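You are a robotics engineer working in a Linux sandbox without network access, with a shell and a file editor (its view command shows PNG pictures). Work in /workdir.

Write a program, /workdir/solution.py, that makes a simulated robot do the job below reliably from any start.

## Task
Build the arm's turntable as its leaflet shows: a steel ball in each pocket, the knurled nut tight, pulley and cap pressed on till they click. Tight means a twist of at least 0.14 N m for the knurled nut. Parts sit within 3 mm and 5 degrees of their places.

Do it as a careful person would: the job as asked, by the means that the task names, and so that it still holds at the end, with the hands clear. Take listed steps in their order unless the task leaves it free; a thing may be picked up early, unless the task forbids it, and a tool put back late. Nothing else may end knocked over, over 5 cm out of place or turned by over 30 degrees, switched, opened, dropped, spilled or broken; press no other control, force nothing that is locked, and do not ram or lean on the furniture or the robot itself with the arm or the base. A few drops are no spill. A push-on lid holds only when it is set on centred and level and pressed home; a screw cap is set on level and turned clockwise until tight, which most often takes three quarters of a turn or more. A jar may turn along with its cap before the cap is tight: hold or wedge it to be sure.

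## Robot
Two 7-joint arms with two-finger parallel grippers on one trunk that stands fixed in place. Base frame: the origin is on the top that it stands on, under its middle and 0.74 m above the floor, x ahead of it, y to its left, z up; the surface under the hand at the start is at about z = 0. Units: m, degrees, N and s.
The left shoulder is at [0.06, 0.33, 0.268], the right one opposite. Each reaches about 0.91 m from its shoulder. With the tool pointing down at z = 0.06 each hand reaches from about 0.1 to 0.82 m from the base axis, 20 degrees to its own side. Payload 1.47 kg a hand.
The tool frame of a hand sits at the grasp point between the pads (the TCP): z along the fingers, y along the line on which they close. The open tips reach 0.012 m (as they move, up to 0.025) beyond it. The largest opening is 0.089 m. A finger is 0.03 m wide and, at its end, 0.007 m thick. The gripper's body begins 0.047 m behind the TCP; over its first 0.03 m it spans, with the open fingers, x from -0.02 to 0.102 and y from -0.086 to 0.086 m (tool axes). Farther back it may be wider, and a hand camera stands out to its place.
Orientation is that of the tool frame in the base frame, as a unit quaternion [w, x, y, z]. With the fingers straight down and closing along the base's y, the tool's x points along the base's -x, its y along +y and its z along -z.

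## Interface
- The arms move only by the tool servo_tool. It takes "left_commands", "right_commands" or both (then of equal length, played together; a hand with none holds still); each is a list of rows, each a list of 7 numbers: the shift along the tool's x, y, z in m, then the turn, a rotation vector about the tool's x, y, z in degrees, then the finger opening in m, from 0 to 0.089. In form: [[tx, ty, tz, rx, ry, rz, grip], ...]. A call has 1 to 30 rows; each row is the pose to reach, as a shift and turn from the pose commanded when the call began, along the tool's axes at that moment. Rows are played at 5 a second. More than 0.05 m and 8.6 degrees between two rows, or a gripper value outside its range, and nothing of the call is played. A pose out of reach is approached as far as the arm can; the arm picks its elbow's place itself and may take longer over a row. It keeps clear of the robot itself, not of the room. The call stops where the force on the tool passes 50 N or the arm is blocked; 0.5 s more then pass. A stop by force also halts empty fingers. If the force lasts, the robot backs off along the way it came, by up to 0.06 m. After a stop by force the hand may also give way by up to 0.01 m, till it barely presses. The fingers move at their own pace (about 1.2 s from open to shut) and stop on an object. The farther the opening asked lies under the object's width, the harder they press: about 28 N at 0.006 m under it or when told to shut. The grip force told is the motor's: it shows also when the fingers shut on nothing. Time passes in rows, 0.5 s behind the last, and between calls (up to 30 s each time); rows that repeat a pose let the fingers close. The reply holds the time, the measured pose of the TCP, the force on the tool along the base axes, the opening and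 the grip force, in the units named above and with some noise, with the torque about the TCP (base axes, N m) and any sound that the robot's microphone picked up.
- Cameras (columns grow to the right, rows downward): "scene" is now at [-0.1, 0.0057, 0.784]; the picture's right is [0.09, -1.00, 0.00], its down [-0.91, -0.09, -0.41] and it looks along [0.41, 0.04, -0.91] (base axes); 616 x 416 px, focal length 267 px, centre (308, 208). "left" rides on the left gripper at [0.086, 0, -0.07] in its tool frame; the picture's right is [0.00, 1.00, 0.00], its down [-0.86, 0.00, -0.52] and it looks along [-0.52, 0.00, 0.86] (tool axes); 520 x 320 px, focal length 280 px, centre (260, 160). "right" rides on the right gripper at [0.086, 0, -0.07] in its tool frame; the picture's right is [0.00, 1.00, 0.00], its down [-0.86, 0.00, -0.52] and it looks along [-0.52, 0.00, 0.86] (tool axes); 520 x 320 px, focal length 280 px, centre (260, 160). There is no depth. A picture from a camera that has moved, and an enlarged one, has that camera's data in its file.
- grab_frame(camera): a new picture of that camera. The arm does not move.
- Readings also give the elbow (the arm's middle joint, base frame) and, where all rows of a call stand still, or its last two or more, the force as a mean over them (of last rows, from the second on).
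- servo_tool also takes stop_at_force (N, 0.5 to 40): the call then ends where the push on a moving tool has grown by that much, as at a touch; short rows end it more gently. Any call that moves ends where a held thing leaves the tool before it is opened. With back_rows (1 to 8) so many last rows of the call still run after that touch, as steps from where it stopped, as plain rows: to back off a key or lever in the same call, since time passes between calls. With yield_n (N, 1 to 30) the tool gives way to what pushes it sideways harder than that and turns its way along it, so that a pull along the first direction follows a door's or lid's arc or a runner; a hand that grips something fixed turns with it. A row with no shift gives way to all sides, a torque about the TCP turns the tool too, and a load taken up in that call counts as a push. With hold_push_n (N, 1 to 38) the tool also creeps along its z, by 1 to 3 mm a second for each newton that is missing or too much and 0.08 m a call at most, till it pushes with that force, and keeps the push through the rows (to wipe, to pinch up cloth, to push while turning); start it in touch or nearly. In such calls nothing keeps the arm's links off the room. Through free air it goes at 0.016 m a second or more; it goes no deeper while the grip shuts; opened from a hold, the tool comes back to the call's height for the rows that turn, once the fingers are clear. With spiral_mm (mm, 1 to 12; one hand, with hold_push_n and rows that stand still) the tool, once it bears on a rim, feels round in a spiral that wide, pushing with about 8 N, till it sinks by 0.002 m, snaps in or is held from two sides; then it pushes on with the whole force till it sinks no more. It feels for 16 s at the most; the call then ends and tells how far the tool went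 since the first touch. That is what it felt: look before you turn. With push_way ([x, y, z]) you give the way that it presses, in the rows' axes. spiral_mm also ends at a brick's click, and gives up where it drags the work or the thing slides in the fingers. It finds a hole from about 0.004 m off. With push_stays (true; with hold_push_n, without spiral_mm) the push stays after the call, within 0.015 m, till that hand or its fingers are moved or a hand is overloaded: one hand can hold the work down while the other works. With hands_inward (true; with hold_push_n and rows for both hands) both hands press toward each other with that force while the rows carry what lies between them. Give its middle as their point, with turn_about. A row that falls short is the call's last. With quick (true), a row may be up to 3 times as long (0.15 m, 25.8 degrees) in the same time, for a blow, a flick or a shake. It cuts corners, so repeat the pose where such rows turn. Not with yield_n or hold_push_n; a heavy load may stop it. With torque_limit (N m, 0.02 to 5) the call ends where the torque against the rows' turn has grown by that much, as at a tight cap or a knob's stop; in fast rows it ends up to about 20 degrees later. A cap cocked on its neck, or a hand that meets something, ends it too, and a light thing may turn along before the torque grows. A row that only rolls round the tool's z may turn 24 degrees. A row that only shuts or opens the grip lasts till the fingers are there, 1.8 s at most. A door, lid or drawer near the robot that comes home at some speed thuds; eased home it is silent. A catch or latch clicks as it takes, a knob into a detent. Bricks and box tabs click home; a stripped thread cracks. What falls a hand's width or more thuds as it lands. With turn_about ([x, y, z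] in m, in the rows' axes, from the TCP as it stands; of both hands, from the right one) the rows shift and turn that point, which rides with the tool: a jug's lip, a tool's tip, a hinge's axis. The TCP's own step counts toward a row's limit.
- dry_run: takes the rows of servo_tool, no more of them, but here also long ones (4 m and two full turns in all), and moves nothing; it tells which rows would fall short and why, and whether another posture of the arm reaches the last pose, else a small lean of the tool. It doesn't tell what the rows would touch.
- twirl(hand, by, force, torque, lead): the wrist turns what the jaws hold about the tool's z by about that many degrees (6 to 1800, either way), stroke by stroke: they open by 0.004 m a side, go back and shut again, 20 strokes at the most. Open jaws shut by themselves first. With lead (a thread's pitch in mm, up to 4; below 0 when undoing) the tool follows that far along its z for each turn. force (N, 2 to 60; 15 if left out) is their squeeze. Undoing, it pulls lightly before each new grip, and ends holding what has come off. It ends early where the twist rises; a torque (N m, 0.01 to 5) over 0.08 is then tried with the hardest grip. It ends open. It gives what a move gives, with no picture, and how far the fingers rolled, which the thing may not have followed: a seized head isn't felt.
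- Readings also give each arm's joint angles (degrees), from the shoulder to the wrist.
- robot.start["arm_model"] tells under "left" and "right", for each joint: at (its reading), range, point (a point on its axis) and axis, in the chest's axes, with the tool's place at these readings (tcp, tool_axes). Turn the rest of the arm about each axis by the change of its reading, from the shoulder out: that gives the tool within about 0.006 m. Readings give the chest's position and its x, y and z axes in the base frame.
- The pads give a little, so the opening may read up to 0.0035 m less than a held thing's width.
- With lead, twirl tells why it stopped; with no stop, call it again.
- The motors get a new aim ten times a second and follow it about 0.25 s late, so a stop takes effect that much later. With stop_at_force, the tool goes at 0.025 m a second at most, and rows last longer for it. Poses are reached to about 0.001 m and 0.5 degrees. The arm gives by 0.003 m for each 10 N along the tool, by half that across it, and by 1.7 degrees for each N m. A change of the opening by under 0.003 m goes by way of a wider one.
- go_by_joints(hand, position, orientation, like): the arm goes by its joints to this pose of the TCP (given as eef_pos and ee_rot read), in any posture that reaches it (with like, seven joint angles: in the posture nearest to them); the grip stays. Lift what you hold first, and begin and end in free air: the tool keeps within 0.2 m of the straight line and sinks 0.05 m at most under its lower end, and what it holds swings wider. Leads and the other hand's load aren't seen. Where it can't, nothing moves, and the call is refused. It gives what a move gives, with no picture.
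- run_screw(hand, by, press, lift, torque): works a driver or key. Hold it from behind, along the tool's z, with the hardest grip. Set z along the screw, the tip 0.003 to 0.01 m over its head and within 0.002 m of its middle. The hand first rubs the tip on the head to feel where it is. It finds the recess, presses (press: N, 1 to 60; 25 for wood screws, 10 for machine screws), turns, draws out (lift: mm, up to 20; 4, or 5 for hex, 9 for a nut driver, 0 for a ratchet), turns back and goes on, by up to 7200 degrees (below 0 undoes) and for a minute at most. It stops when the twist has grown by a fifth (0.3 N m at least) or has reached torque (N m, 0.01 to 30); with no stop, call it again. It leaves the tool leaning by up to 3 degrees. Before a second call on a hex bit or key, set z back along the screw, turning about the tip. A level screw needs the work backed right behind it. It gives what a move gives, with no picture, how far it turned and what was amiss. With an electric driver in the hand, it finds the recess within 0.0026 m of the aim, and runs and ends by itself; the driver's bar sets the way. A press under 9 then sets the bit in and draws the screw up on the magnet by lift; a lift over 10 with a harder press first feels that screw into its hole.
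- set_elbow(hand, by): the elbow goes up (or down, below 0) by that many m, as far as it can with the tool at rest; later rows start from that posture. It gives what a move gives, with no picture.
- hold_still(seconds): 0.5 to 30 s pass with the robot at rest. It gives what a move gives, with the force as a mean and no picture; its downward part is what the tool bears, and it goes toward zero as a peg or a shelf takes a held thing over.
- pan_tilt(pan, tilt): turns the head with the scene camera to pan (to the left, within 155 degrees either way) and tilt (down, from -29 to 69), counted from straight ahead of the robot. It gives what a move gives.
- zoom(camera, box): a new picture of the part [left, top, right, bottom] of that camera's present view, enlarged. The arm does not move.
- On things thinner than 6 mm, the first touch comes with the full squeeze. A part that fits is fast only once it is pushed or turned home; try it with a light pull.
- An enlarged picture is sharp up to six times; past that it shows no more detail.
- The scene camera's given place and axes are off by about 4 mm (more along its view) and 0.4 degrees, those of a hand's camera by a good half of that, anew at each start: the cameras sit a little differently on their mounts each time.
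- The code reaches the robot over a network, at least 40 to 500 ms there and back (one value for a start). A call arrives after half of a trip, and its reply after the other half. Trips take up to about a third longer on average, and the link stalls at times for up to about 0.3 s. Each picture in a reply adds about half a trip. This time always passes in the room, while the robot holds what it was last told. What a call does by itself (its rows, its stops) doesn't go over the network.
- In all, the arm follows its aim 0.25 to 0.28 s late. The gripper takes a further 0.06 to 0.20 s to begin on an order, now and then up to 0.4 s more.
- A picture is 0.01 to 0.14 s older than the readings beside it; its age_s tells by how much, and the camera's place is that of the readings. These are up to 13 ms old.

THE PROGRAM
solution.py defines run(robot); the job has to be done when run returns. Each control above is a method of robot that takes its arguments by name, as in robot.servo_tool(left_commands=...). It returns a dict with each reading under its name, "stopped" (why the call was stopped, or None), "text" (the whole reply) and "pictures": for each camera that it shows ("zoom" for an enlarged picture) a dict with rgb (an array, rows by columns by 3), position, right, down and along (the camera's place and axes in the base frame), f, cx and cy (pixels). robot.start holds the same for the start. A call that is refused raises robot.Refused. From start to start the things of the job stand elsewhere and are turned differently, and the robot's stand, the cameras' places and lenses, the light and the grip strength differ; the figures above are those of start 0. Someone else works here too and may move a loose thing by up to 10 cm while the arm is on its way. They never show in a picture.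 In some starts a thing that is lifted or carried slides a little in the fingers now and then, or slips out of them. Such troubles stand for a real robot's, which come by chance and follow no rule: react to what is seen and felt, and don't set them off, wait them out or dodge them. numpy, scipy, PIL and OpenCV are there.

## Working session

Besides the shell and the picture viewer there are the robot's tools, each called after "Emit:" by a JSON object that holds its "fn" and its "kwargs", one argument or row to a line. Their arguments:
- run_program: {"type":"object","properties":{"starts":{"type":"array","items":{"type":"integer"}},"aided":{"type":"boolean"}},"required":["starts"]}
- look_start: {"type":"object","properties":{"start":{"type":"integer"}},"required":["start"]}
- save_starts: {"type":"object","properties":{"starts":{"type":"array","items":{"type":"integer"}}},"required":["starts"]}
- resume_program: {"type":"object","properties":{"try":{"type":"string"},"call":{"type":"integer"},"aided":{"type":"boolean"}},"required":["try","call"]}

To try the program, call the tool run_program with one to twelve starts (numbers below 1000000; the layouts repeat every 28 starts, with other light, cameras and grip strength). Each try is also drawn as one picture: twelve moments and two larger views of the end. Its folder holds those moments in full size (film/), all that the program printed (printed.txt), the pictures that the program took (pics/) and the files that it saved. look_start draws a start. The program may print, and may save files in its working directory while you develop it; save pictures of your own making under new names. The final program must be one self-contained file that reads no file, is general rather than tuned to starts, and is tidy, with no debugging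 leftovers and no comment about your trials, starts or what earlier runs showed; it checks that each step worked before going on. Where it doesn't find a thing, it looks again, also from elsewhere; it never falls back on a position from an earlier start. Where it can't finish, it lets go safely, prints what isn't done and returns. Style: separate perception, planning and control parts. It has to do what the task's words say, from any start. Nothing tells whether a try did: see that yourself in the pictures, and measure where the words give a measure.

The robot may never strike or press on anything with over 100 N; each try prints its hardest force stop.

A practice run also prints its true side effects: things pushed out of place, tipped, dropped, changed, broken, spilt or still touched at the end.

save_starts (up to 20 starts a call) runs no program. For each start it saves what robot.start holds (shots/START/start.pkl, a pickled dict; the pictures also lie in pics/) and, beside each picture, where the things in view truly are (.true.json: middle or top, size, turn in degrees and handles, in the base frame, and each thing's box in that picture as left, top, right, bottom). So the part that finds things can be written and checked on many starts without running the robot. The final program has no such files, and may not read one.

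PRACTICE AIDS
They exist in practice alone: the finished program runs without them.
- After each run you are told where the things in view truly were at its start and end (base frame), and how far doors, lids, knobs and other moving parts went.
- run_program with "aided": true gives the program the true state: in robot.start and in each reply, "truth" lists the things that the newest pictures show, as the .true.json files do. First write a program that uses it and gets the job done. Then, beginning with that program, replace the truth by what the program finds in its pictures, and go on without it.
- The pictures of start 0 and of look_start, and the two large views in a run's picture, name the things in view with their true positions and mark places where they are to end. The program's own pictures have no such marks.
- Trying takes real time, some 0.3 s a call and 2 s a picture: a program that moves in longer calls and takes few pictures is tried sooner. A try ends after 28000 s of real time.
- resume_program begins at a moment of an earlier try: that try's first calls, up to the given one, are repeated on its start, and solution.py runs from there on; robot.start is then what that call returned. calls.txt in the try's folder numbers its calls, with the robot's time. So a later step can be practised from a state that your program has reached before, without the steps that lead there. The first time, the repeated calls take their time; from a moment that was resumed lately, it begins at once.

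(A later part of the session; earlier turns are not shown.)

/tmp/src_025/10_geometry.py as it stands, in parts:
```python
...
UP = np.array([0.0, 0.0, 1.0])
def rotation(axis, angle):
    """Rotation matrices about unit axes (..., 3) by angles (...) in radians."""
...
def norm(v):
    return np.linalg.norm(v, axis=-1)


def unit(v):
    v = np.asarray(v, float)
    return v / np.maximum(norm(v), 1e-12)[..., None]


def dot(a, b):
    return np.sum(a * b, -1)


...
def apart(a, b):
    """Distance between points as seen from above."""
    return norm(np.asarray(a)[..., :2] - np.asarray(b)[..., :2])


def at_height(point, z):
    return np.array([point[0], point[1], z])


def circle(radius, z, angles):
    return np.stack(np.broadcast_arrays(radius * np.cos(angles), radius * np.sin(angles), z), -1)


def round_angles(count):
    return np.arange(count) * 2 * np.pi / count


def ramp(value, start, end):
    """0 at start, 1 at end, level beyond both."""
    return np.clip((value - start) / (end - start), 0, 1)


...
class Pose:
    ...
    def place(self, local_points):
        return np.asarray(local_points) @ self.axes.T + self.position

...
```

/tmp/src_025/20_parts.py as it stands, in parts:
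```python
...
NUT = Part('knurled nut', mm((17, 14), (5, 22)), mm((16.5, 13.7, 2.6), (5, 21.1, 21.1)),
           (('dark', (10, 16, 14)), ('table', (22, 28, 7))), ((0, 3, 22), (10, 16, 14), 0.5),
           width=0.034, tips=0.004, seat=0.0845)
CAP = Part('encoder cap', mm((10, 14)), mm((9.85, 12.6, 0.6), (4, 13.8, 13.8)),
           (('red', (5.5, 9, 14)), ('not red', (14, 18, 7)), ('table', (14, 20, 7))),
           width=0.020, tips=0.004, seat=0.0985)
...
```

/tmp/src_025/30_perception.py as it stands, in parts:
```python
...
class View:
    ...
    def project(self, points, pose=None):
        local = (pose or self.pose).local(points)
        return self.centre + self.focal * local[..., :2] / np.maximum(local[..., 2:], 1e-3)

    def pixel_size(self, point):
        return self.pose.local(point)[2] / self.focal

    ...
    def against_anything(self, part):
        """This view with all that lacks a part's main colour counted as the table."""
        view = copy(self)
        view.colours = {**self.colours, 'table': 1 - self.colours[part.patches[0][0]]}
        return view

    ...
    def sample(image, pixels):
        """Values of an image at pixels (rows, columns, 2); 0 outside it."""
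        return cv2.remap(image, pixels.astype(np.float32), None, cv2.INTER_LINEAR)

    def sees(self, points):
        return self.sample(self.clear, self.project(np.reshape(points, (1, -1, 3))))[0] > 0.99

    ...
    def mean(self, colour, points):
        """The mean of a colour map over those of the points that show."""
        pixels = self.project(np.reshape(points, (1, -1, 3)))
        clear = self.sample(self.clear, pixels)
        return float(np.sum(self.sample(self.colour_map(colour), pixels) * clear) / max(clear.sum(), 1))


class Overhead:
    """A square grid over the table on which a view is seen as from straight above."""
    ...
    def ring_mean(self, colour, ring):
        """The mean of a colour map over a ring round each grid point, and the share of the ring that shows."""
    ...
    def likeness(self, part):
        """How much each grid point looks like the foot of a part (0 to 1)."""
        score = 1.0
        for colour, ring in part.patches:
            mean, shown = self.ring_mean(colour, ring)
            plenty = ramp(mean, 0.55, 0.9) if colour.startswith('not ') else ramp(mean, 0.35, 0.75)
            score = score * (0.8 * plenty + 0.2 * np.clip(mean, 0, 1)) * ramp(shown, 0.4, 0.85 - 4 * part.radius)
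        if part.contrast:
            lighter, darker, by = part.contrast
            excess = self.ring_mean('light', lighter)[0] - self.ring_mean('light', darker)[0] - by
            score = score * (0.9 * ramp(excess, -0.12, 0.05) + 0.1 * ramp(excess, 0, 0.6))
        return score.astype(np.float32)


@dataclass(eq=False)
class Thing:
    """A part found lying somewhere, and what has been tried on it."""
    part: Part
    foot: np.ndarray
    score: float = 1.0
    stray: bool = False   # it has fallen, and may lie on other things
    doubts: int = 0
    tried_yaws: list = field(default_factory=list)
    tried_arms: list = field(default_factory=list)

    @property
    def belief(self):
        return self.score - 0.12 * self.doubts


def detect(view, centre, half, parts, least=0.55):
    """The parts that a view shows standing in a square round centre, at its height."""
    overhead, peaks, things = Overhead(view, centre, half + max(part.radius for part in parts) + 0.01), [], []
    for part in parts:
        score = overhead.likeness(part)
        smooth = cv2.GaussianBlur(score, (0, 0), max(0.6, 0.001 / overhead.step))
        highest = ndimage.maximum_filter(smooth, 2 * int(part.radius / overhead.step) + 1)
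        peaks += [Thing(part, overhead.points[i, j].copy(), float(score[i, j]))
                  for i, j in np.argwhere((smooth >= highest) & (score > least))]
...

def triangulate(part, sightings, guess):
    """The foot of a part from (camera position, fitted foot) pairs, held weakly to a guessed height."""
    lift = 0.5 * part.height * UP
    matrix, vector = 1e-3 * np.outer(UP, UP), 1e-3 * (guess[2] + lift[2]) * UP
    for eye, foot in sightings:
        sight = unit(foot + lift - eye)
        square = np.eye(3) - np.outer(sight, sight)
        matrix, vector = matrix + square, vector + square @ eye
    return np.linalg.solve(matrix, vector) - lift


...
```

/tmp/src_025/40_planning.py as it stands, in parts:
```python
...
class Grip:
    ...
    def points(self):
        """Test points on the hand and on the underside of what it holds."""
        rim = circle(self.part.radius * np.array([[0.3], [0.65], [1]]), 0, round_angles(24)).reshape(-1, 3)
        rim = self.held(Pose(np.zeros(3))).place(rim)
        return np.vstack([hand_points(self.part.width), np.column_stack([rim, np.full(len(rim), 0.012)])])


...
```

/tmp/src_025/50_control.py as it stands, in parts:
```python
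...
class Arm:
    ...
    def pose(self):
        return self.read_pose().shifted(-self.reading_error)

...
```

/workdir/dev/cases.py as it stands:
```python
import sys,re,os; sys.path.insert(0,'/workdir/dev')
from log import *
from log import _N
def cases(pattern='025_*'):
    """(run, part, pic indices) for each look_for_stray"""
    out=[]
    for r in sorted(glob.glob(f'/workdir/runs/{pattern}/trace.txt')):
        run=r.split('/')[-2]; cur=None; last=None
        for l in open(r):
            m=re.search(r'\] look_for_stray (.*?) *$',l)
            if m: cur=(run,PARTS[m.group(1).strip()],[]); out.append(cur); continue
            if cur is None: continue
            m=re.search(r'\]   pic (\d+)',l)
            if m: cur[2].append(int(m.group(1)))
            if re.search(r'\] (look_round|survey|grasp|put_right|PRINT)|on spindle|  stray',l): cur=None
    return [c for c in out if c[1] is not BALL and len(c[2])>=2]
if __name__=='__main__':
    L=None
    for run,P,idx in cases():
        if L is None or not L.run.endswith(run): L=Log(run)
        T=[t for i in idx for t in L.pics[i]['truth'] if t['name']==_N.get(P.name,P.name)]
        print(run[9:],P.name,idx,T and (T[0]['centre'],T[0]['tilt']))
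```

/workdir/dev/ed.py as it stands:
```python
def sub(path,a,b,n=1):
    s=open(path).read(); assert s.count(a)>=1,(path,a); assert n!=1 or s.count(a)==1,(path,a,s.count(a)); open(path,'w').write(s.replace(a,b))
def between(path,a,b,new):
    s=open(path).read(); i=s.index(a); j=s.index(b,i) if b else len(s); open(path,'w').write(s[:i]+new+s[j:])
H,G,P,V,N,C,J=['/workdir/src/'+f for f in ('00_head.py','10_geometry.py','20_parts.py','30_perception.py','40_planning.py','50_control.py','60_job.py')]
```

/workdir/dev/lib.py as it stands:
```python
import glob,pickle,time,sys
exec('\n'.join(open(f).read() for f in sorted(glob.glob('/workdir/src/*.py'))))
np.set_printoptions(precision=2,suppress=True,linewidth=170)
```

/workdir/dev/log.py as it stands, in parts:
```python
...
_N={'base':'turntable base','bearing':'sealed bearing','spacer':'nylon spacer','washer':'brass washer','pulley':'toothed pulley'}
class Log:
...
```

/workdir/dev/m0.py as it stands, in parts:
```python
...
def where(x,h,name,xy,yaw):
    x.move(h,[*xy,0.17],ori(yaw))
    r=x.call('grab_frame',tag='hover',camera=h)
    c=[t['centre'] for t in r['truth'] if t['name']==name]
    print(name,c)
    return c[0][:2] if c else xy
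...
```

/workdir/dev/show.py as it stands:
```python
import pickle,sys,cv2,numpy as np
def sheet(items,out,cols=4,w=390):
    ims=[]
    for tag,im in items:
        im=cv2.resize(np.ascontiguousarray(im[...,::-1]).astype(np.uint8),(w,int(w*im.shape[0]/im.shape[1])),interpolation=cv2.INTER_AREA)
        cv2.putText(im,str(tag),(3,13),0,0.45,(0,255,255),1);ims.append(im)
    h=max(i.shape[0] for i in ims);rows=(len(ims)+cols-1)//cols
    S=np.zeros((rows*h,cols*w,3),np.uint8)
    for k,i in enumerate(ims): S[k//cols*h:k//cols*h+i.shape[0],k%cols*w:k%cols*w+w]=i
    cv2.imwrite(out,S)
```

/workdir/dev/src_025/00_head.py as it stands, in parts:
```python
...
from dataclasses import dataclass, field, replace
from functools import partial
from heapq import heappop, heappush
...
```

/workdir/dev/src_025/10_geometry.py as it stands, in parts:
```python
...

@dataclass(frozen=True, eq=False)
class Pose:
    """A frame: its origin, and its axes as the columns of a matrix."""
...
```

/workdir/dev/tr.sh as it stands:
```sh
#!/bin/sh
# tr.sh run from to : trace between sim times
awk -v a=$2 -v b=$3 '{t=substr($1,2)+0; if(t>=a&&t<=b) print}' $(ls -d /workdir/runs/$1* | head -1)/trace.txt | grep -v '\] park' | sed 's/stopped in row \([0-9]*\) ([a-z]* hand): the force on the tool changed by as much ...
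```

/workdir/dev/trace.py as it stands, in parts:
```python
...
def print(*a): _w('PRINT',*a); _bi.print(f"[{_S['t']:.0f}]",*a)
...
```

View /workdir/m.png

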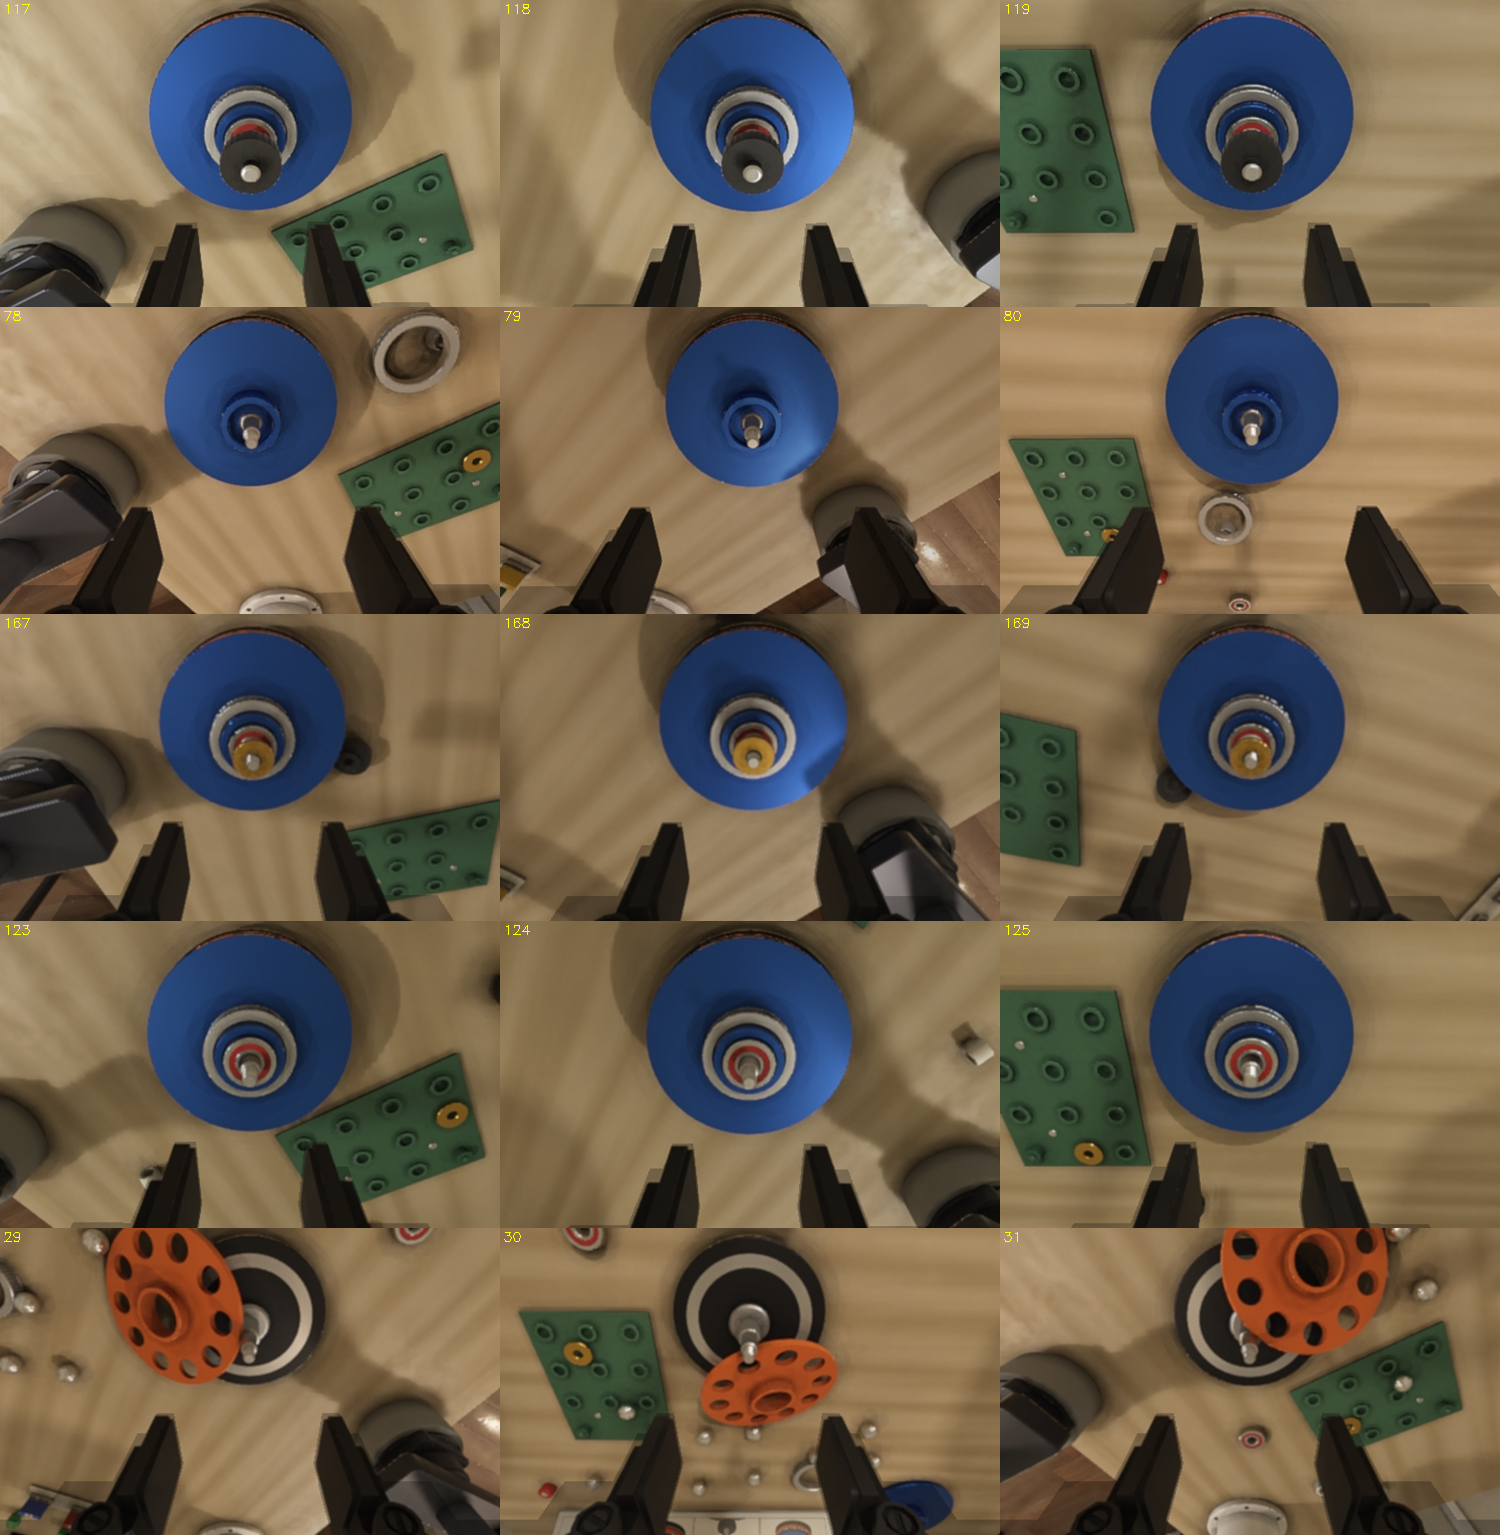

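```bash
cd /workdir; cat > dev/e_loc.py <<'E'
from ed import *
sub(H,"from functools import partial","from functools import lru_cache, partial")
sub(G,'''@dataclass(frozen=True, eq=False)
class Pose:''','''def tilt_of(axis):
    return float(np.degrees(np.arccos(np.clip(axis[2], -1, 1))))


def tilting_to(axis):
    """The shortest turn that brings the upright to an axis."""
    return rotation(unit(np.cross(UP, axis) + [1e-9, 0, 0]), np.radians(tilt_of(axis)))


@dataclass(frozen=True, eq=False)
class Pose:''')
sub(P,'''    @property
    def height(self):
        return self.body[-1, 1]
''','''    @property
    def height(self):
        return self.body[-1, 1]

    @property
    def colour(self):
        return self.patches[0][0]

    def depth(self, axis):
        """How far it reaches below its middle when its axis points that way."""
        radii, heights = np.vstack([(self.radius, 0), self.body]).T
        return float(np.max(radii * np.hypot(*axis[:2]) + (self.height / 2 - heights) * axis[2]))
''')
sub(V,"1 - self.colours[part.patches[0][0]]}","1 - self.colours[part.colour]}")
sub(V,'''        return score.astype(np.float32)

''','''        return score.astype(np.float32)

    def lumpiness(self, part):
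        """How much more of a part's colour there is at each grid point than round it, however the part may lie."""
        radius, _ = 1000 * part.body[0]
        (inside, shown), (outside, _) = (self.ring_mean(part.colour, (radius * inner, radius * outer, 0))
                                         for inner, outer in ((0, 1), (1.3, 1.7)))
        return ((inside - outside) * ramp(shown, 0.2, 0.6)).astype(np.float32)

''')
sub(V,'''def triangulate(''','''class Silhouette:
    """Scores a view for the main cylinder of a part in many poses at once, by its edges and its colour."""

    def __init__(self, view, part):
        self.view, self.colour = view, view.colours[part.colour]
        dx, dy = (cv2.Sobel(view.logs, -1, *order, scale=1 / 8) for order in ((1, 0), (0, 1)))
        self.edges = np.dstack([dot(dy, dy) - dot(dx, dx), -2 * dot(dx, dy)]) / (dot(dx, dx) + dot(dy, dy) + 0.001)[..., None]
        radius, end, angles = part.edges[0, 0], part.body[0, 1] / 2, round_angles(20) + np.pi / 20
        rings = [(ring, end, angles) for ring, height, _ in part.edges if height < 2 * end + 0.001] + [(radius, -end, angles[:10])]
        sides = np.array(list(product((radius, -radius), [0], np.linspace(-0.6 * end, 0.6 * end, 3))))
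        self.points = np.vstack([circle(*ring) for ring in rings] + [sides])
        self.steps = np.vstack([circle(ring * angles[0] * 2, 0, at + np.pi / 2) for ring, _, at in rings] + [0 * sides + 0.67 * end * UP])
        self.face = circle(np.mean(part.patches[0][1][:2]) / 1000, end, angles)
        self.wall, self.wall_share = circle(radius, 0, angles[2:8]), 4 * end / (np.pi * radius)
        margin = 0.001 + 0.06 * radius
        self.halo = np.vstack([circle(radius + margin, end + margin, angles[10:]), circle(radius + margin, -end - margin, angles[:10])])

    def evidence(self, middles, axes, blur):
        """For the edges, the colour inside and the colour outside: what each pose gains, and the share of it that shows."""
        view, sight = self.view, unit(self.view.pose.position - middles)
        axes = axes * np.where(dot(axes, sight) < 0, -1, 1)[:, None]
        side = unit(np.cross(sight, axes))
        frames = np.stack([side, np.cross(axes, side), axes], 1)
        sigma = max(0.5, blur / view.pixel_size(middles[0]))
        edges, colour = (cv2.GaussianBlur(image, (0, 0), sigma) for image in (self.edges, self.colour))
        pixels, ahead, face, wall, halo = (view.project(middles[:, None] + points @ frames) for points in
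                                           (self.points, self.points + 0.01 * self.steps, self.face, self.wall, self.halo))
        (u, v), lengths = np.moveaxis(unit(ahead - pixels), -1, 0), norm(ahead - pixels)
        agreement = dot(view.sample(edges, pixels), np.stack([u * u - v * v, 2 * u * v], -1)) * np.hypot(1, sigma / 2)
        facing = dot(axes, sight)[:, None]
        areas = np.hstack([facing * np.ones(20) / 20, self.wall_share * np.sqrt(1.0001 - facing ** 2) * np.ones(6) / 6])
        inside = np.hstack([face, wall])
        terms = ((agreement, pixels, lengths), (view.sample(colour, inside), inside, areas),
                 (view.sample(colour, halo), halo, np.ones(halo.shape[:2])))
        shares = [weights * view.sample(view.clear, at) / weights.sum(1, keepdims=True) for _, at, weights in terms]
        return np.array([(dot(values, share), share.sum(1)) for (values, _, _), share in zip(terms, shares)])


def locate(views, part, near):
    """The middle and axis of the main cylinder of a part that lies anyhow near a point, and how well the views agree."""
    silhouettes, random = [Silhouette(view, part) for view in views], np.random.default_rng(0)
    axes = np.vstack([UP, circle(0.5, 0.87, round_angles(4)), circle(1, 0, round_angles(10)[:5])])
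    best = np.hstack([np.tile(near, (len(axes), 1)), axes])[:, None].repeat(5, 1)
    spread = np.repeat([0.002 + 0.15 * part.radius, 0.25], 3)
    for scale in np.geomspace(1, 0.05, 18):
        states = np.hstack([best, best.repeat(9, 1) + scale * spread * random.normal(size=(len(axes), 45, 6))])
        states[..., 3:] = unit(states[..., 3:])
        flat = states.reshape(-1, 6)
        gains, shown = np.moveaxis(np.mean([one.evidence(flat[:, :3], flat[:, 3:], 0.5 * scale * spread[0]) for one in silhouettes], 0), 1, 0)
        scores = ([0.7, 0.3, -0.3] @ (gains / np.maximum(shown, 0.4))).reshape(len(axes), -1)
        best = np.take_along_axis(states, np.argsort(-scores)[:, :5, None], 1)
    middle, axis = np.split(best[scores.max(1).argmax()].mean(0), 2)
    return middle, unit(axis), float(scores.max())


def top_end(views, part, middle, axis):
    """The axis, pointing to the part's top: the post of the nut, the magnet of the cap, else the upper end."""
    def evidence(way):
        top = middle + (part.height - part.body[0, 1] / 2) * way
        spot = Pose(top, tilting_to(way)).place(circle(0.002, 0, round_angles(8)))
        return sum(ramp(unit(view.pose.position - top) @ way, 0.1, 0.4) * view.sees(spot).all() * (0.6 - view.mean(part.colour, spot))
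                   for view in views)

    return max((axis, -axis), key=evidence if part in (NUT, CAP) else lambda way: way[2])


def lumps(views, part, centre, half, heights):
    """The points in a box at which several views agree on a lump of a part's colour, the plainest first."""
    step = max(0.002, part.radius / 10)
    overheads = [[Overhead(view, at_height(centre, height), half + 1.7 * part.radius, step) for view in views] for height in heights]
    scores = ndimage.gaussian_filter(np.array([np.mean([one.lumpiness(part) for one in level], 0) for level in overheads]), 0.7)
    peaks = np.argwhere((scores >= ndimage.maximum_filter(scores, (7, 11, 11))) & (scores > 0.08))
    found = [(float(scores[level, i, j]), overheads[level][0].points[i, j]) for level, i, j in peaks]
    return [(score, point) for score, point in sorted(found, key=lambda lump: -lump[0]) if np.all(abs(point - centre)[:2] <= half)]


def triangulate(''')
E
cd dev; python3 e_loc.py; cd ..; cat > dev/t_loc.py <<'E'
from cases import *
from log import _N
def overlay(v,P,m,a,half=None,k=None):
    R=P.radius; px=v.project(m); s=int((1.6*R+0.008)/v.pixel_size(m)); k=260/(2*s)
    M=np.float32([[k,0,130-k*px[0]],[0,k,130-k*px[1]]]); im=cv2.warpAffine((v.rgb*(0.6+0.4*v.clear[...,None])).astype(np.uint8),M,(260,260),flags=cv2.INTER_CUBIC)
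    F=Pose(m,tilting_to(a)); h=P.body[0,1]/2
    for z,c in((h,(0,255,0)),(-h,(255,0,255))):
        for p in v.project(F.place(circle(P.edges[0,0],z,round_angles(28)))): cv2.circle(im,(int((130+k*(p[0]-px[0]))*16),int((130+k*(p[1]-px[1]))*16)),18,c,-1,cv2.LINE_AA,4)
    return im
if __name__=='__main__':
    items=[]; seen=set()
    for run,P,idx in cases():
        if (run,P.name) in seen: continue
        seen.add((run,P.name)); L=Log(run)
        T=[t for i in idx for t in L.pics[i]['truth'] if t['name']==_N.get(P.name,P.name)]
        if not T: continue
        V=[L.view(i) for i in idx]; c=np.array(T[0]['centre']); t0=time.time()
        S=lumps(V,P,c+[0.02,0.02,0],0.09,np.arange(0.002,0.11,0.006)); t1=time.time()
        print(run[9:],P.name,c*1000,T[0]['tilt'],[(round(s,2),(np.round((p-c)*1000)).tolist()) for s,p in S[:4]],round(t1-t0,1))
        R=[locate(V,P,p) for s,p in S[:3]]
        if not R: continue
        for m,a,s in R: print('    ',(m-c)*1000,round(tilt_of(top_end(V,P,m,a))),round(s,2))
        print('   t',round((time.time()-t1)/len(R),1))
        m,a,s=max(R,key=lambda r:r[2]); a=top_end(V,P,m,a)
        items+=[(f'{run[9:]} {s:.2f}',overlay(v,P,m,a)) for v in V[:3]]
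    sheet(items,'m.png',cols=6,w=250)
E
python3 dev/t_loc.py
```

```text
0 encoder cap [490.  30.   7.] 180 [] 0.6
3 pulley [324. -46.  14.] 165 [(0.24, [-5.0, 4.0, 12.0]), (0.1, [42.0, 1.0, -12.0])] 0.7
     [ 1.96  0.19 -1.09] 15 0.89
     [ 2.21 -0.04 -1.78] 15 0.89
   t 1.3
32 spacer [226. -30.  49.] 0 [(0.55, [-0.0, -0.0, 1.0]), (0.36, [-62.0, 26.0, -29.0]), (0.35, [-52.0, 64.0, -23.0]), (0.32, [-24.0, 36.0, -35.0])] 0.6
     [-0.12 -0.01 -0.12] 1 0.98
     [-61.55  25.75 -15.31] 87 0.54
     [-49.28  62.96 -14.59] 86 0.55
   t 1.1
32 washer [229. -14.  45.] 0 [(0.71, [-0.0, -0.0, -1.0]), (0.16, [-30.0, 10.0, 47.0])] 0.8
     [-0.48 -0.11 -1.73] 8 0.95
     [-22.     7.47  35.89] 83 0.4
   t 1.4
32 knurled nut [256. -41.  11.] 149 [(0.48, [5.0, -3.0, -3.0]), (0.12, [-55.0, 17.0, 87.0]), (0.1, [-11.0, 9.0, 93.0]), (0.09, [-15.0, 89.0, -9.0])] 0.8
     [ 3.09 -1.55  0.17] 89 0.64
     [-61.17  37.28 103.6 ] 44 0.3
     [ 14.16   4.67 110.36] 130 0.39
   t 1.1
35 ball cage [310. 106.  23.] 13 [(0.61, [-7.0, -0.0, -21.0])] 0.4
     [ 1.53 -1.   -5.22] 14 0.95
   t 1.2
39 knurled nut [ 311. -590.   21.] 90 [(0.23, [19.0, 17.0, 29.0])] 0.8
     [11.09 11.19 17.8 ] 79 0.57
   t 1.0
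6 spacer [ 103. -112.   10.] 90 [(0.31, [-12.0, -4.0, -8.0]), (0.13, [32.0, 106.0, 94.0]), (0.11, [8.0, 50.0, 94.0]), (0.09, [-30.0, 58.0, 64.0])] 0.6
     [-0.73 -4.38  6.22] 52 0.67
     [ 26.02 106.94  91.69] 88 0.38
     [20.31 49.75 99.69] 42 0.42
   t 1.6
8 ball cage [302. -15.  36.] 26 [(0.74, [-0.0, -0.0, -34.0])] 0.4
     [-0.7  -1.4  -7.28] 27 0.84
   t 1.6
```

View /workdir/m.png

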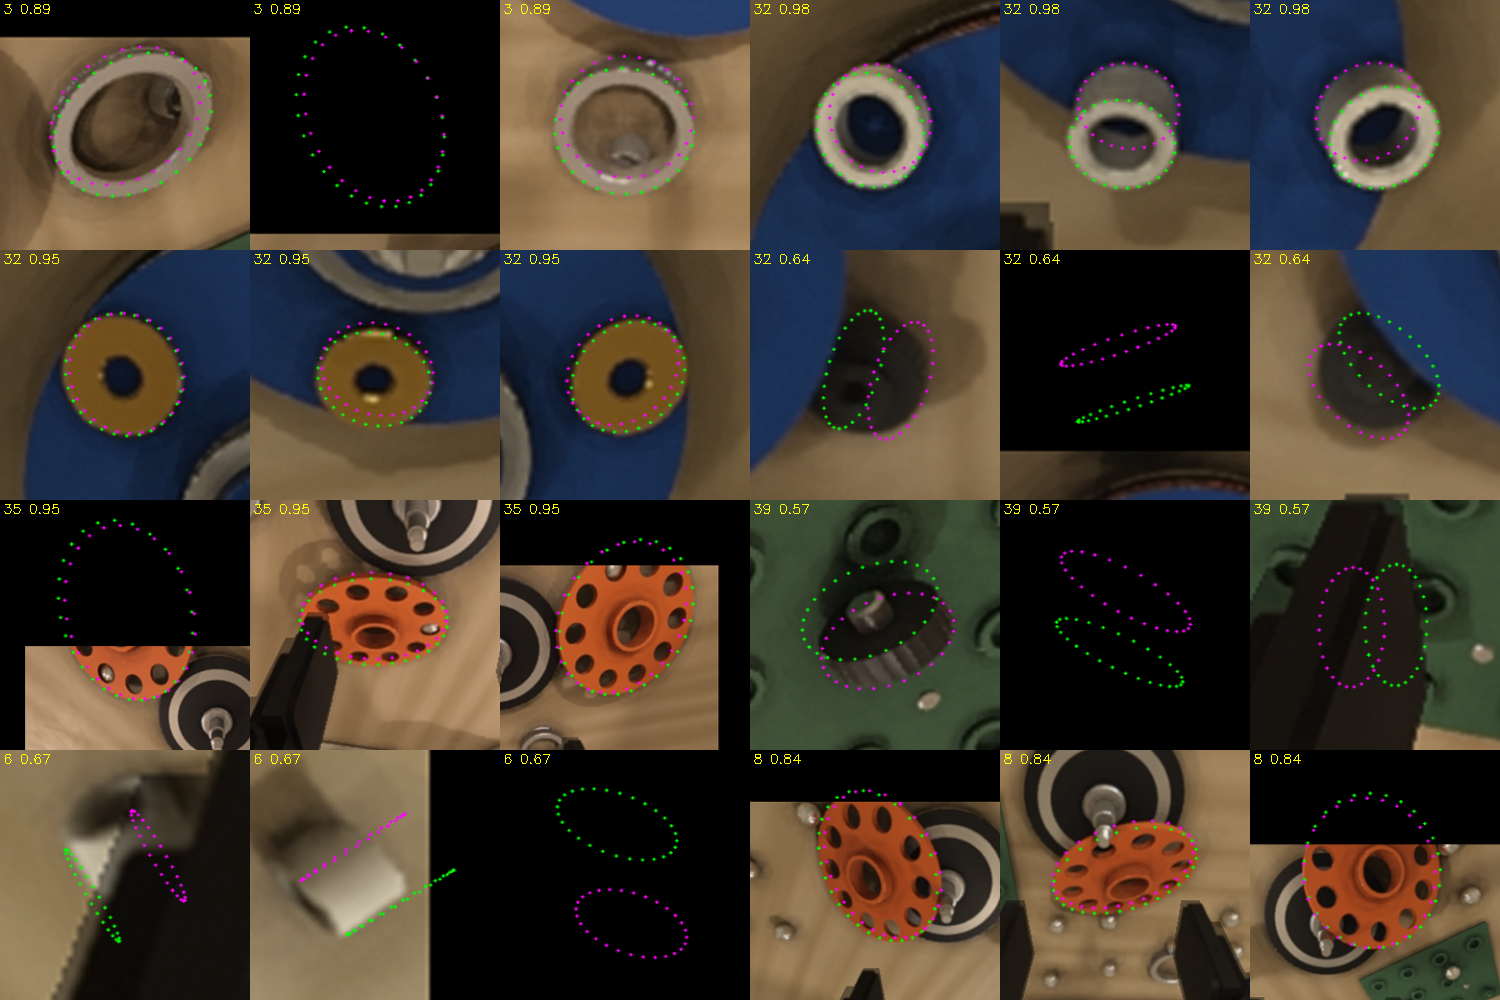

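```bash
cd /workdir; grep -E 'PRINT|DROP' runs/025_start38/trace.txt | cut -c1-170 | head -16; python3 - <<'E'
import sys; sys.path.insert(0,'/workdir/dev')
from log import *
L=Log('025_start38'); last=None
for i,p in enumerate(L.pics):
    T=[t for t in p['truth'] if t['name']=='turntable base']
    if T and (last is None or apart(last,T[0]['centre'])>0.003): last=T[0]['centre']; print(i,round(p['t']),last,[(t['centre'],t['tilt']) for t in p['truth'] if t['name']=='ball cage'])
E
grep -E 'PRINT.*ball' runs/025_start{0,6,13,32}/trace.txt | cut -c10-140
```

```text
[96s c55] DROP ball cage 94 [([-51.0, 87.0, 19.0], 9)]
[96s c55] PRINT ball cage: DROP
[107s c62] PRINT ball cage: it was not where it had been seen
[124s c73] PRINT ball cage: the fingers met something on the way down
[170s c96] PRINT ball cage: the fingers met something on the way down
[203s c112] PRINT ball cage: it was not where it had been seen
[223s c124] PRINT ball cage: the fingers met something on the way down
[262s c143] PRINT ball cage: its outline does not show where it should
[308s c166] PRINT ball cage: the fingers met something on the way down
[370s c192] PRINT ball cage: the fingers met something on the way down
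[428s c216] PRINT ball cage: the fingers met something on the way down
[488s c242] PRINT ball cage: the fingers met something on the way down
[532s c265] PRINT ball cage: the fingers met something on the way down
[584s c291] PRINT ball cage: the fingers met something on the way down
[617s c310] PRINT ball cage: it was not where it had been seen
[617s c310] PRINT Not done: ball cage, steel ball, platter, pulley, bearing, spacer, washer, knurled nut, encoder cap (the ball cage could not be fitted).
0 6 [0.314, -0.408, 0.046] [([0.236, -0.185, 0.009], 0)]
2 10 [0.377, -0.345, 0.046] [([0.236, -0.185, 0.009], 0)]
start0/trace.txt:[514s c222] PRINT steel ball: it was not where it had been seen
start0/trace.txt:[537s c229] PRINT steel ball: it was not where it had been seen
start6/trace.txt:[84s c44] PRINT ball cage: the fingers did not close on it
start6/trace.txt:[100s c53] PRINT ball cage: it was not where it had been seen
start6/trace.txt:[177s c93] PRINT steel ball: DROP
start6/trace.txt:[271s c143] PRINT steel ball: it was not where it had been seen
start13/trace.txt:[274s c146] PRINT steel ball: it was not where it had been seen
start32/trace.txt:[79s c42] PRINT ball cage: its outline does not show where it should
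start32/trace.txt:[98s c53] PRINT ball cage: its outline does not show where it should
start32/trace.txt:[163s c90] PRINT ball cage: it slid in the fingers
start32/trace.txt:[523s c282] PRINT steel ball: the fingers met something on the way down
```

```bash
cd /workdir; sed -i 's/ls -d \/workdir\/runs\/$1\* | head -1/ls -d \/workdir\/runs\/$1/' dev/tr.sh; F='go_by| pic '; dev/tr.sh 025_start0 505 540 170 | grep -vE "$F" | head -30; echo; dev/tr.sh 025_start32 68 100 170 | grep -vE "$F" | head -30; echo;  dev/tr.sh 025_start32 512 524 170 | grep -vE "$F"
```

```text
[514s c221]   servo r 1  [304.1,-349.1,134.7] [150,21] F [0.3,0.5,-0.2] o 29 0 
[514s c222]   detect [('ball',277,-353,0.63)]
[514s c222]   fit steel ball at [268.3,-332,0] shift [-0.2,-3.2] support 0.65 err[0.3,0,0] z0 tilt0
[514s c222] PRINT steel ball: it was not where it had been seen
[514s c222] clear_hands
[518s c223]   servo r 1  [304.2,-349,134.6] [150,21] F [-0.5,0,0.1] o 36 0.1 
[519s c224]   servo r 3  [319.7,-356.7,181.1] [150,21] F [-0.1,0.2,0.6] o 36 0 
[519s c224] look_round  
[522s c226]   detect [('nut',411,-235,1),('spacer',387,-289,1),('ball',268,-332,0.97),('ring',284,-186,0.95),('ring',329,-194,0.92),('ring',251,-194,0.8),('ring',197,-189
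[522s c226]   plan_grasp ('left',[267.5,-331.8,0],(180,0,[-8,0,20.8],2.4,0))
[522s c226]   plan_grasp ('right',[267.5,-331.8,0],(165,21,[6.4,0,21.2],1.69,0))
[522s c226] grasp right steel ball
[522s c226]   plan_grasp ('right',[267.5,-331.8,0],(165,21,[6.4,0,21.2],1.69,0))
[537s c228]   servo r 1  [307.3,-342.2,134.1] [165,21] F [0.4,0.4,0.2] o 29.5 0 
[537s c229]   detect []
[537s c229]   fit steel ball at [268.3,-331.8,0] shift [0.8,0] support 0.57 err[0.3,0.2,0] z0 tilt0
[537s c229] PRINT steel ball: it was not where it had been seen
[537s c229] clear_hands
[540s c230]   servo r 1  [307.3,-342.2,134.1] [165,21] F [0.1,0.5,1.5] o 35.9 0 

[74s c39]   servo l 1  [193.9,167.3,137.4] [135,21] F [-0.4,0.2,-0.6] o 54.2 0 
[74s c40]   detect [('cage',167,195,0.71)]
[74s c40]   fit ball cage at [166.2,196.7,0] shift [-0.8,1.7] support 1.31 err[0.2,0.7,0] z0 tilt0
[74s c40]   plan_grasp ('left',[166.2,196.7,0],(135,21,[8.4,0,24.8],1.91,0))
[79s c41]   servo l 4  [175.7,185.9,71.3] [135,21] F [-0.3,0.1,0.1] o 54.2 0.1 
[79s c42]   fit ball cage at [167.6,191.1,0] shift [1.4,-5.6] support 0.13 err[12.6,-68.9,0] z0 tilt0
[79s c42] PRINT ball cage: its outline does not show where it should
[79s c42] clear_hands
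[80s c43]   servo l 1  [175.7,186,71.3] [135,21] F [-0.4,-0.1,-1.2] o 60.9 0 
[81s c44]   servo l 3  [189.1,173.9,119] [135,21] F [0.6,-0.2,0] o 60.9 0.2 
[81s c44] look_round  
[83s c46]   servo l 2  [188.3,174.8,134.5] [135,21] F [0.2,-0.1,0] o 60.9 0.1 
[86s c48]   detect [('cage',150,291,0.99)]
[86s c48]   plan_grasp ('left',[149.7,291.2,0],(150,30,[9,0,25.4],4.11,0))
[86s c48]   plan_grasp ('right',[149.7,291.2,0],(165,21,[8.4,0,24.8],7.91,0))
[86s c48] grasp left ball cage
[86s c48]   plan_grasp ('left',[149.7,291.2,0],(150,30,[9,0,25.4],4.11,0))
[95s c50]   servo l 1  [201.6,261.5,130.2] [150,30] F [0.3,1.3,0.3] o 54.1 0 
[95s c51]   detect []
[95s c51]   fit ball cage at [150.2,291,0] shift [0.4,-0.2] support 0.58 err[1.2,1,0] z0 tilt0
[95s c51]   plan_grasp ('left',[150.2,291,0],(150,30,[9,0,25.4],3.73,0))
[98s c52]   servo l 4  [170.9,278.1,67.8] [150,30] F [-0.5,-0.7,-0.3] o 54.1 0.1 
[98s c53]   fit ball cage at [150.6,290.6,0] shift [0.4,-0.4] support 0.45 err[1.6,0.6,0] z0 tilt0
[98s c53] PRINT ball cage: its outline does not show where it should
[98s c53] clear_hands
[99s c54]   servo l 1  [171,278,67.9] [150,30] F [0.1,-0.1,0.5] o 60.8 0 
[100s c55]   servo l 3  [191.4,265.3,110.4] [150,30] F [-0.2,-0.2,-0.1] o 60.8 0.1 
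[100s c55] look_round  

[513s c275]   servo r 1  [352.4,-354.1,140.2] [-105,-0] F [-0.4,-0.1,0] o 30 0 
[513s c276]   detect [('cap',313,-324,1),('ball',352,-358,0.99)]
[513s c276]   fit steel ball at [351.7,-357.5,0] shift [0.2,0] support 0.57 err[-0.3,0.5,0] z0 tilt0
[513s c276]   plan_grasp ('right',[351.7,-357.5,0],(270,0,[0,0,20.8],0.14,0))
[517s c278]   servo r 4  [351.2,-358.4,65.5] [-90,-0] F [0.4,0.5,-0.1] o 30 0.1 
[518s c279]   servo r 2  [352.2,-356.5,71.1] [-90,-0] F [-0.5,0.2,0.7] o 30 0 
[518s c280]   fit steel ball at [351.9,-357.4,0] shift [0.2,0.1] support 1.24 err[-0.1,0.6,0] z0 tilt0
[523s c282]   servo r 21 {'stop_at_force': 3} [352.5,-358.5,32.4] [-90,-0] F [-0.3,0.2,0.6] o 30 0 
[523s c282] PRINT steel ball: the fingers met something on the way down
[523s c282] clear_hands
[524s c283]   servo r 1  [352.5,-358.4,32.4] [-90,0] F [-0.4,-0.2,0] o 37.4 0.1 
```

```bash
cd /workdir; dev/tr.sh 025_start0 505 540 60 | grep pic; dev/tr.sh 025_start32 94 99 60 | grep pic; dev/tr.sh 025_start32 515 523 420 | tail -6;  dev/tr.sh 025_start6 266 272 170 | grep -v go_by;  dev/tr.sh 025_start13 268 275 170 | grep -v go_by; dev/tr.sh 025_start6 70 85 170 | grep -vE 'go_by|pic|plan_g'
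```

```text
[514s c222]   pic 54 {'camera': 'right','box': [138,29,384,1
[522s c226]   pic 55 {'camera': 'right','box': [37,0,485,276
[537s c229]   pic 56 {'camera': 'right','box': [136,28,383,1
[95s c51]   pic 23 {'camera': 'left','box': [14,0,509,305]}
[98s c53]   pic 24 {'camera': 'left','box': [26,0,493,287]}
[518s c279]   servo r 2  [352.2,-356.5,71.1] [-90,-0] F [-0.5,0.2,0.7] o 30 0 
[518s c280]   pic 72 {'camera': 'right','box': [201,127,318,199]}
[518s c280]   fit steel ball at [351.9,-357.4,0] shift [0.2,0.1] support 1.24 err[-0.1,0.6,0] z0 tilt0
[523s c282]   servo r 21 {'stop_at_force': 3} [352.5,-358.5,32.4] [-90,-0] F [-0.3,0.2,0.6] o 30 0 
[523s c282] PRINT steel ball: the fingers met something on the way down
[523s c282] clear_hands
[271s c142]   servo l 1  [163.8,-10.1,133.8] [165,21] F [-0.3,-0.6,-0.2] o 28.5 0.1 
[271s c143]   pic 46 {'camera': 'left','box': [137,29,384,181]}
[271s c143]   detect [('ball',126,-3,0.55)]
[271s c143]   fit steel ball at [124.9,1.3,0] shift [-0.6,4] support 0.69 err[0.9,-0.7,0] z0 tilt0
[271s c143] PRINT steel ball: it was not where it had been seen
[271s c143] clear_hands
[274s c145]   servo l 1  [159.5,25,134.3] [-180,21] F [0.3,0.2,-0.8] o 28.5 0.1 
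[274s c146]   pic 41 {'camera': 'left','box': [138,28,383,179]}
[274s c146]   detect [('ball',116,25,0.76)]
[274s c146]   fit steel ball at [117.5,23.9,0] shift [2,-0.8] support 0.65 err[-0.5,0.9,0] z0 tilt0
[274s c146] PRINT steel ball: it was not where it had been seen
[274s c146] clear_hands
[72s c37]   servo r 1  [293.7,221.8,143.1] [-90,0] F [0.3,0,0] o 53.9 0.1 
[72s c38]   detect [('cage',295,225,0.99)]
[72s c38]   fit ball cage at [295.4,224.4,0] shift [0.4,-0.4] support 1.74 err[1.4,-0.6,0] z0 tilt0
[77s c40]   servo r 4  [296.1,224.5,72.6] [-105,0] F [0.5,0.8,-0.4] o 53.9 0 
[77s c41]   fit ball cage at [295.1,224,0] shift [-0.3,-0.4] support 1.73 err[1.1,-1,0] z0 tilt0
[82s c43]   servo r 21 {'stop_at_force': 3} [294.7,225,31.7] [-105,0] F [-1.4,0.7,-0.9] o 53.9 0.1 
[84s c44]   servo r 1  [294.8,225,31.8] [-105,0] F [0.4,-0.4,0.5] o 37.2 0 
[84s c44] PRINT ball cage: the fingers did not close on it
[84s c44] clear_hands
[85s c45]   servo r 1  [294.7,225,31.8] [-105,0] F [0.1,0,-0.4] o 44.1 0.1 
```

```bash
cd /workdir; python3 dev/log.py 3 025_start0: 54 56 025_start6: 46 025_start13: 41 025_start32: 23 24
```

```text
(no output)
```

View /workdir/m.png

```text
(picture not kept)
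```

```bash
cd /workdir; diff -rq src dev/src_025; grep -n "def locate\|def lumps\|def top_end\|class Silhouette\|def lumpiness\|def depth\|def tilting_to" src/*.py
```

```text
Files src/00_head.py and dev/src_025/00_head.py differ
Files src/10_geometry.py and dev/src_025/10_geometry.py differ
Files src/20_parts.py and dev/src_025/20_parts.py differ
Files src/30_perception.py and dev/src_025/30_perception.py differ
src/10_geometry.py:73:def tilting_to(axis):
src/20_parts.py:36:    def depth(self, axis):
src/30_perception.py:141:    def lumpiness(self, part):
src/30_perception.py:300:class Silhouette:
src/30_perception.py:338:def locate(views, part, near):
src/30_perception.py:355:def top_end(views, part, middle, axis):
src/30_perception.py:366:def lumps(views, part, centre, half, heights):
```

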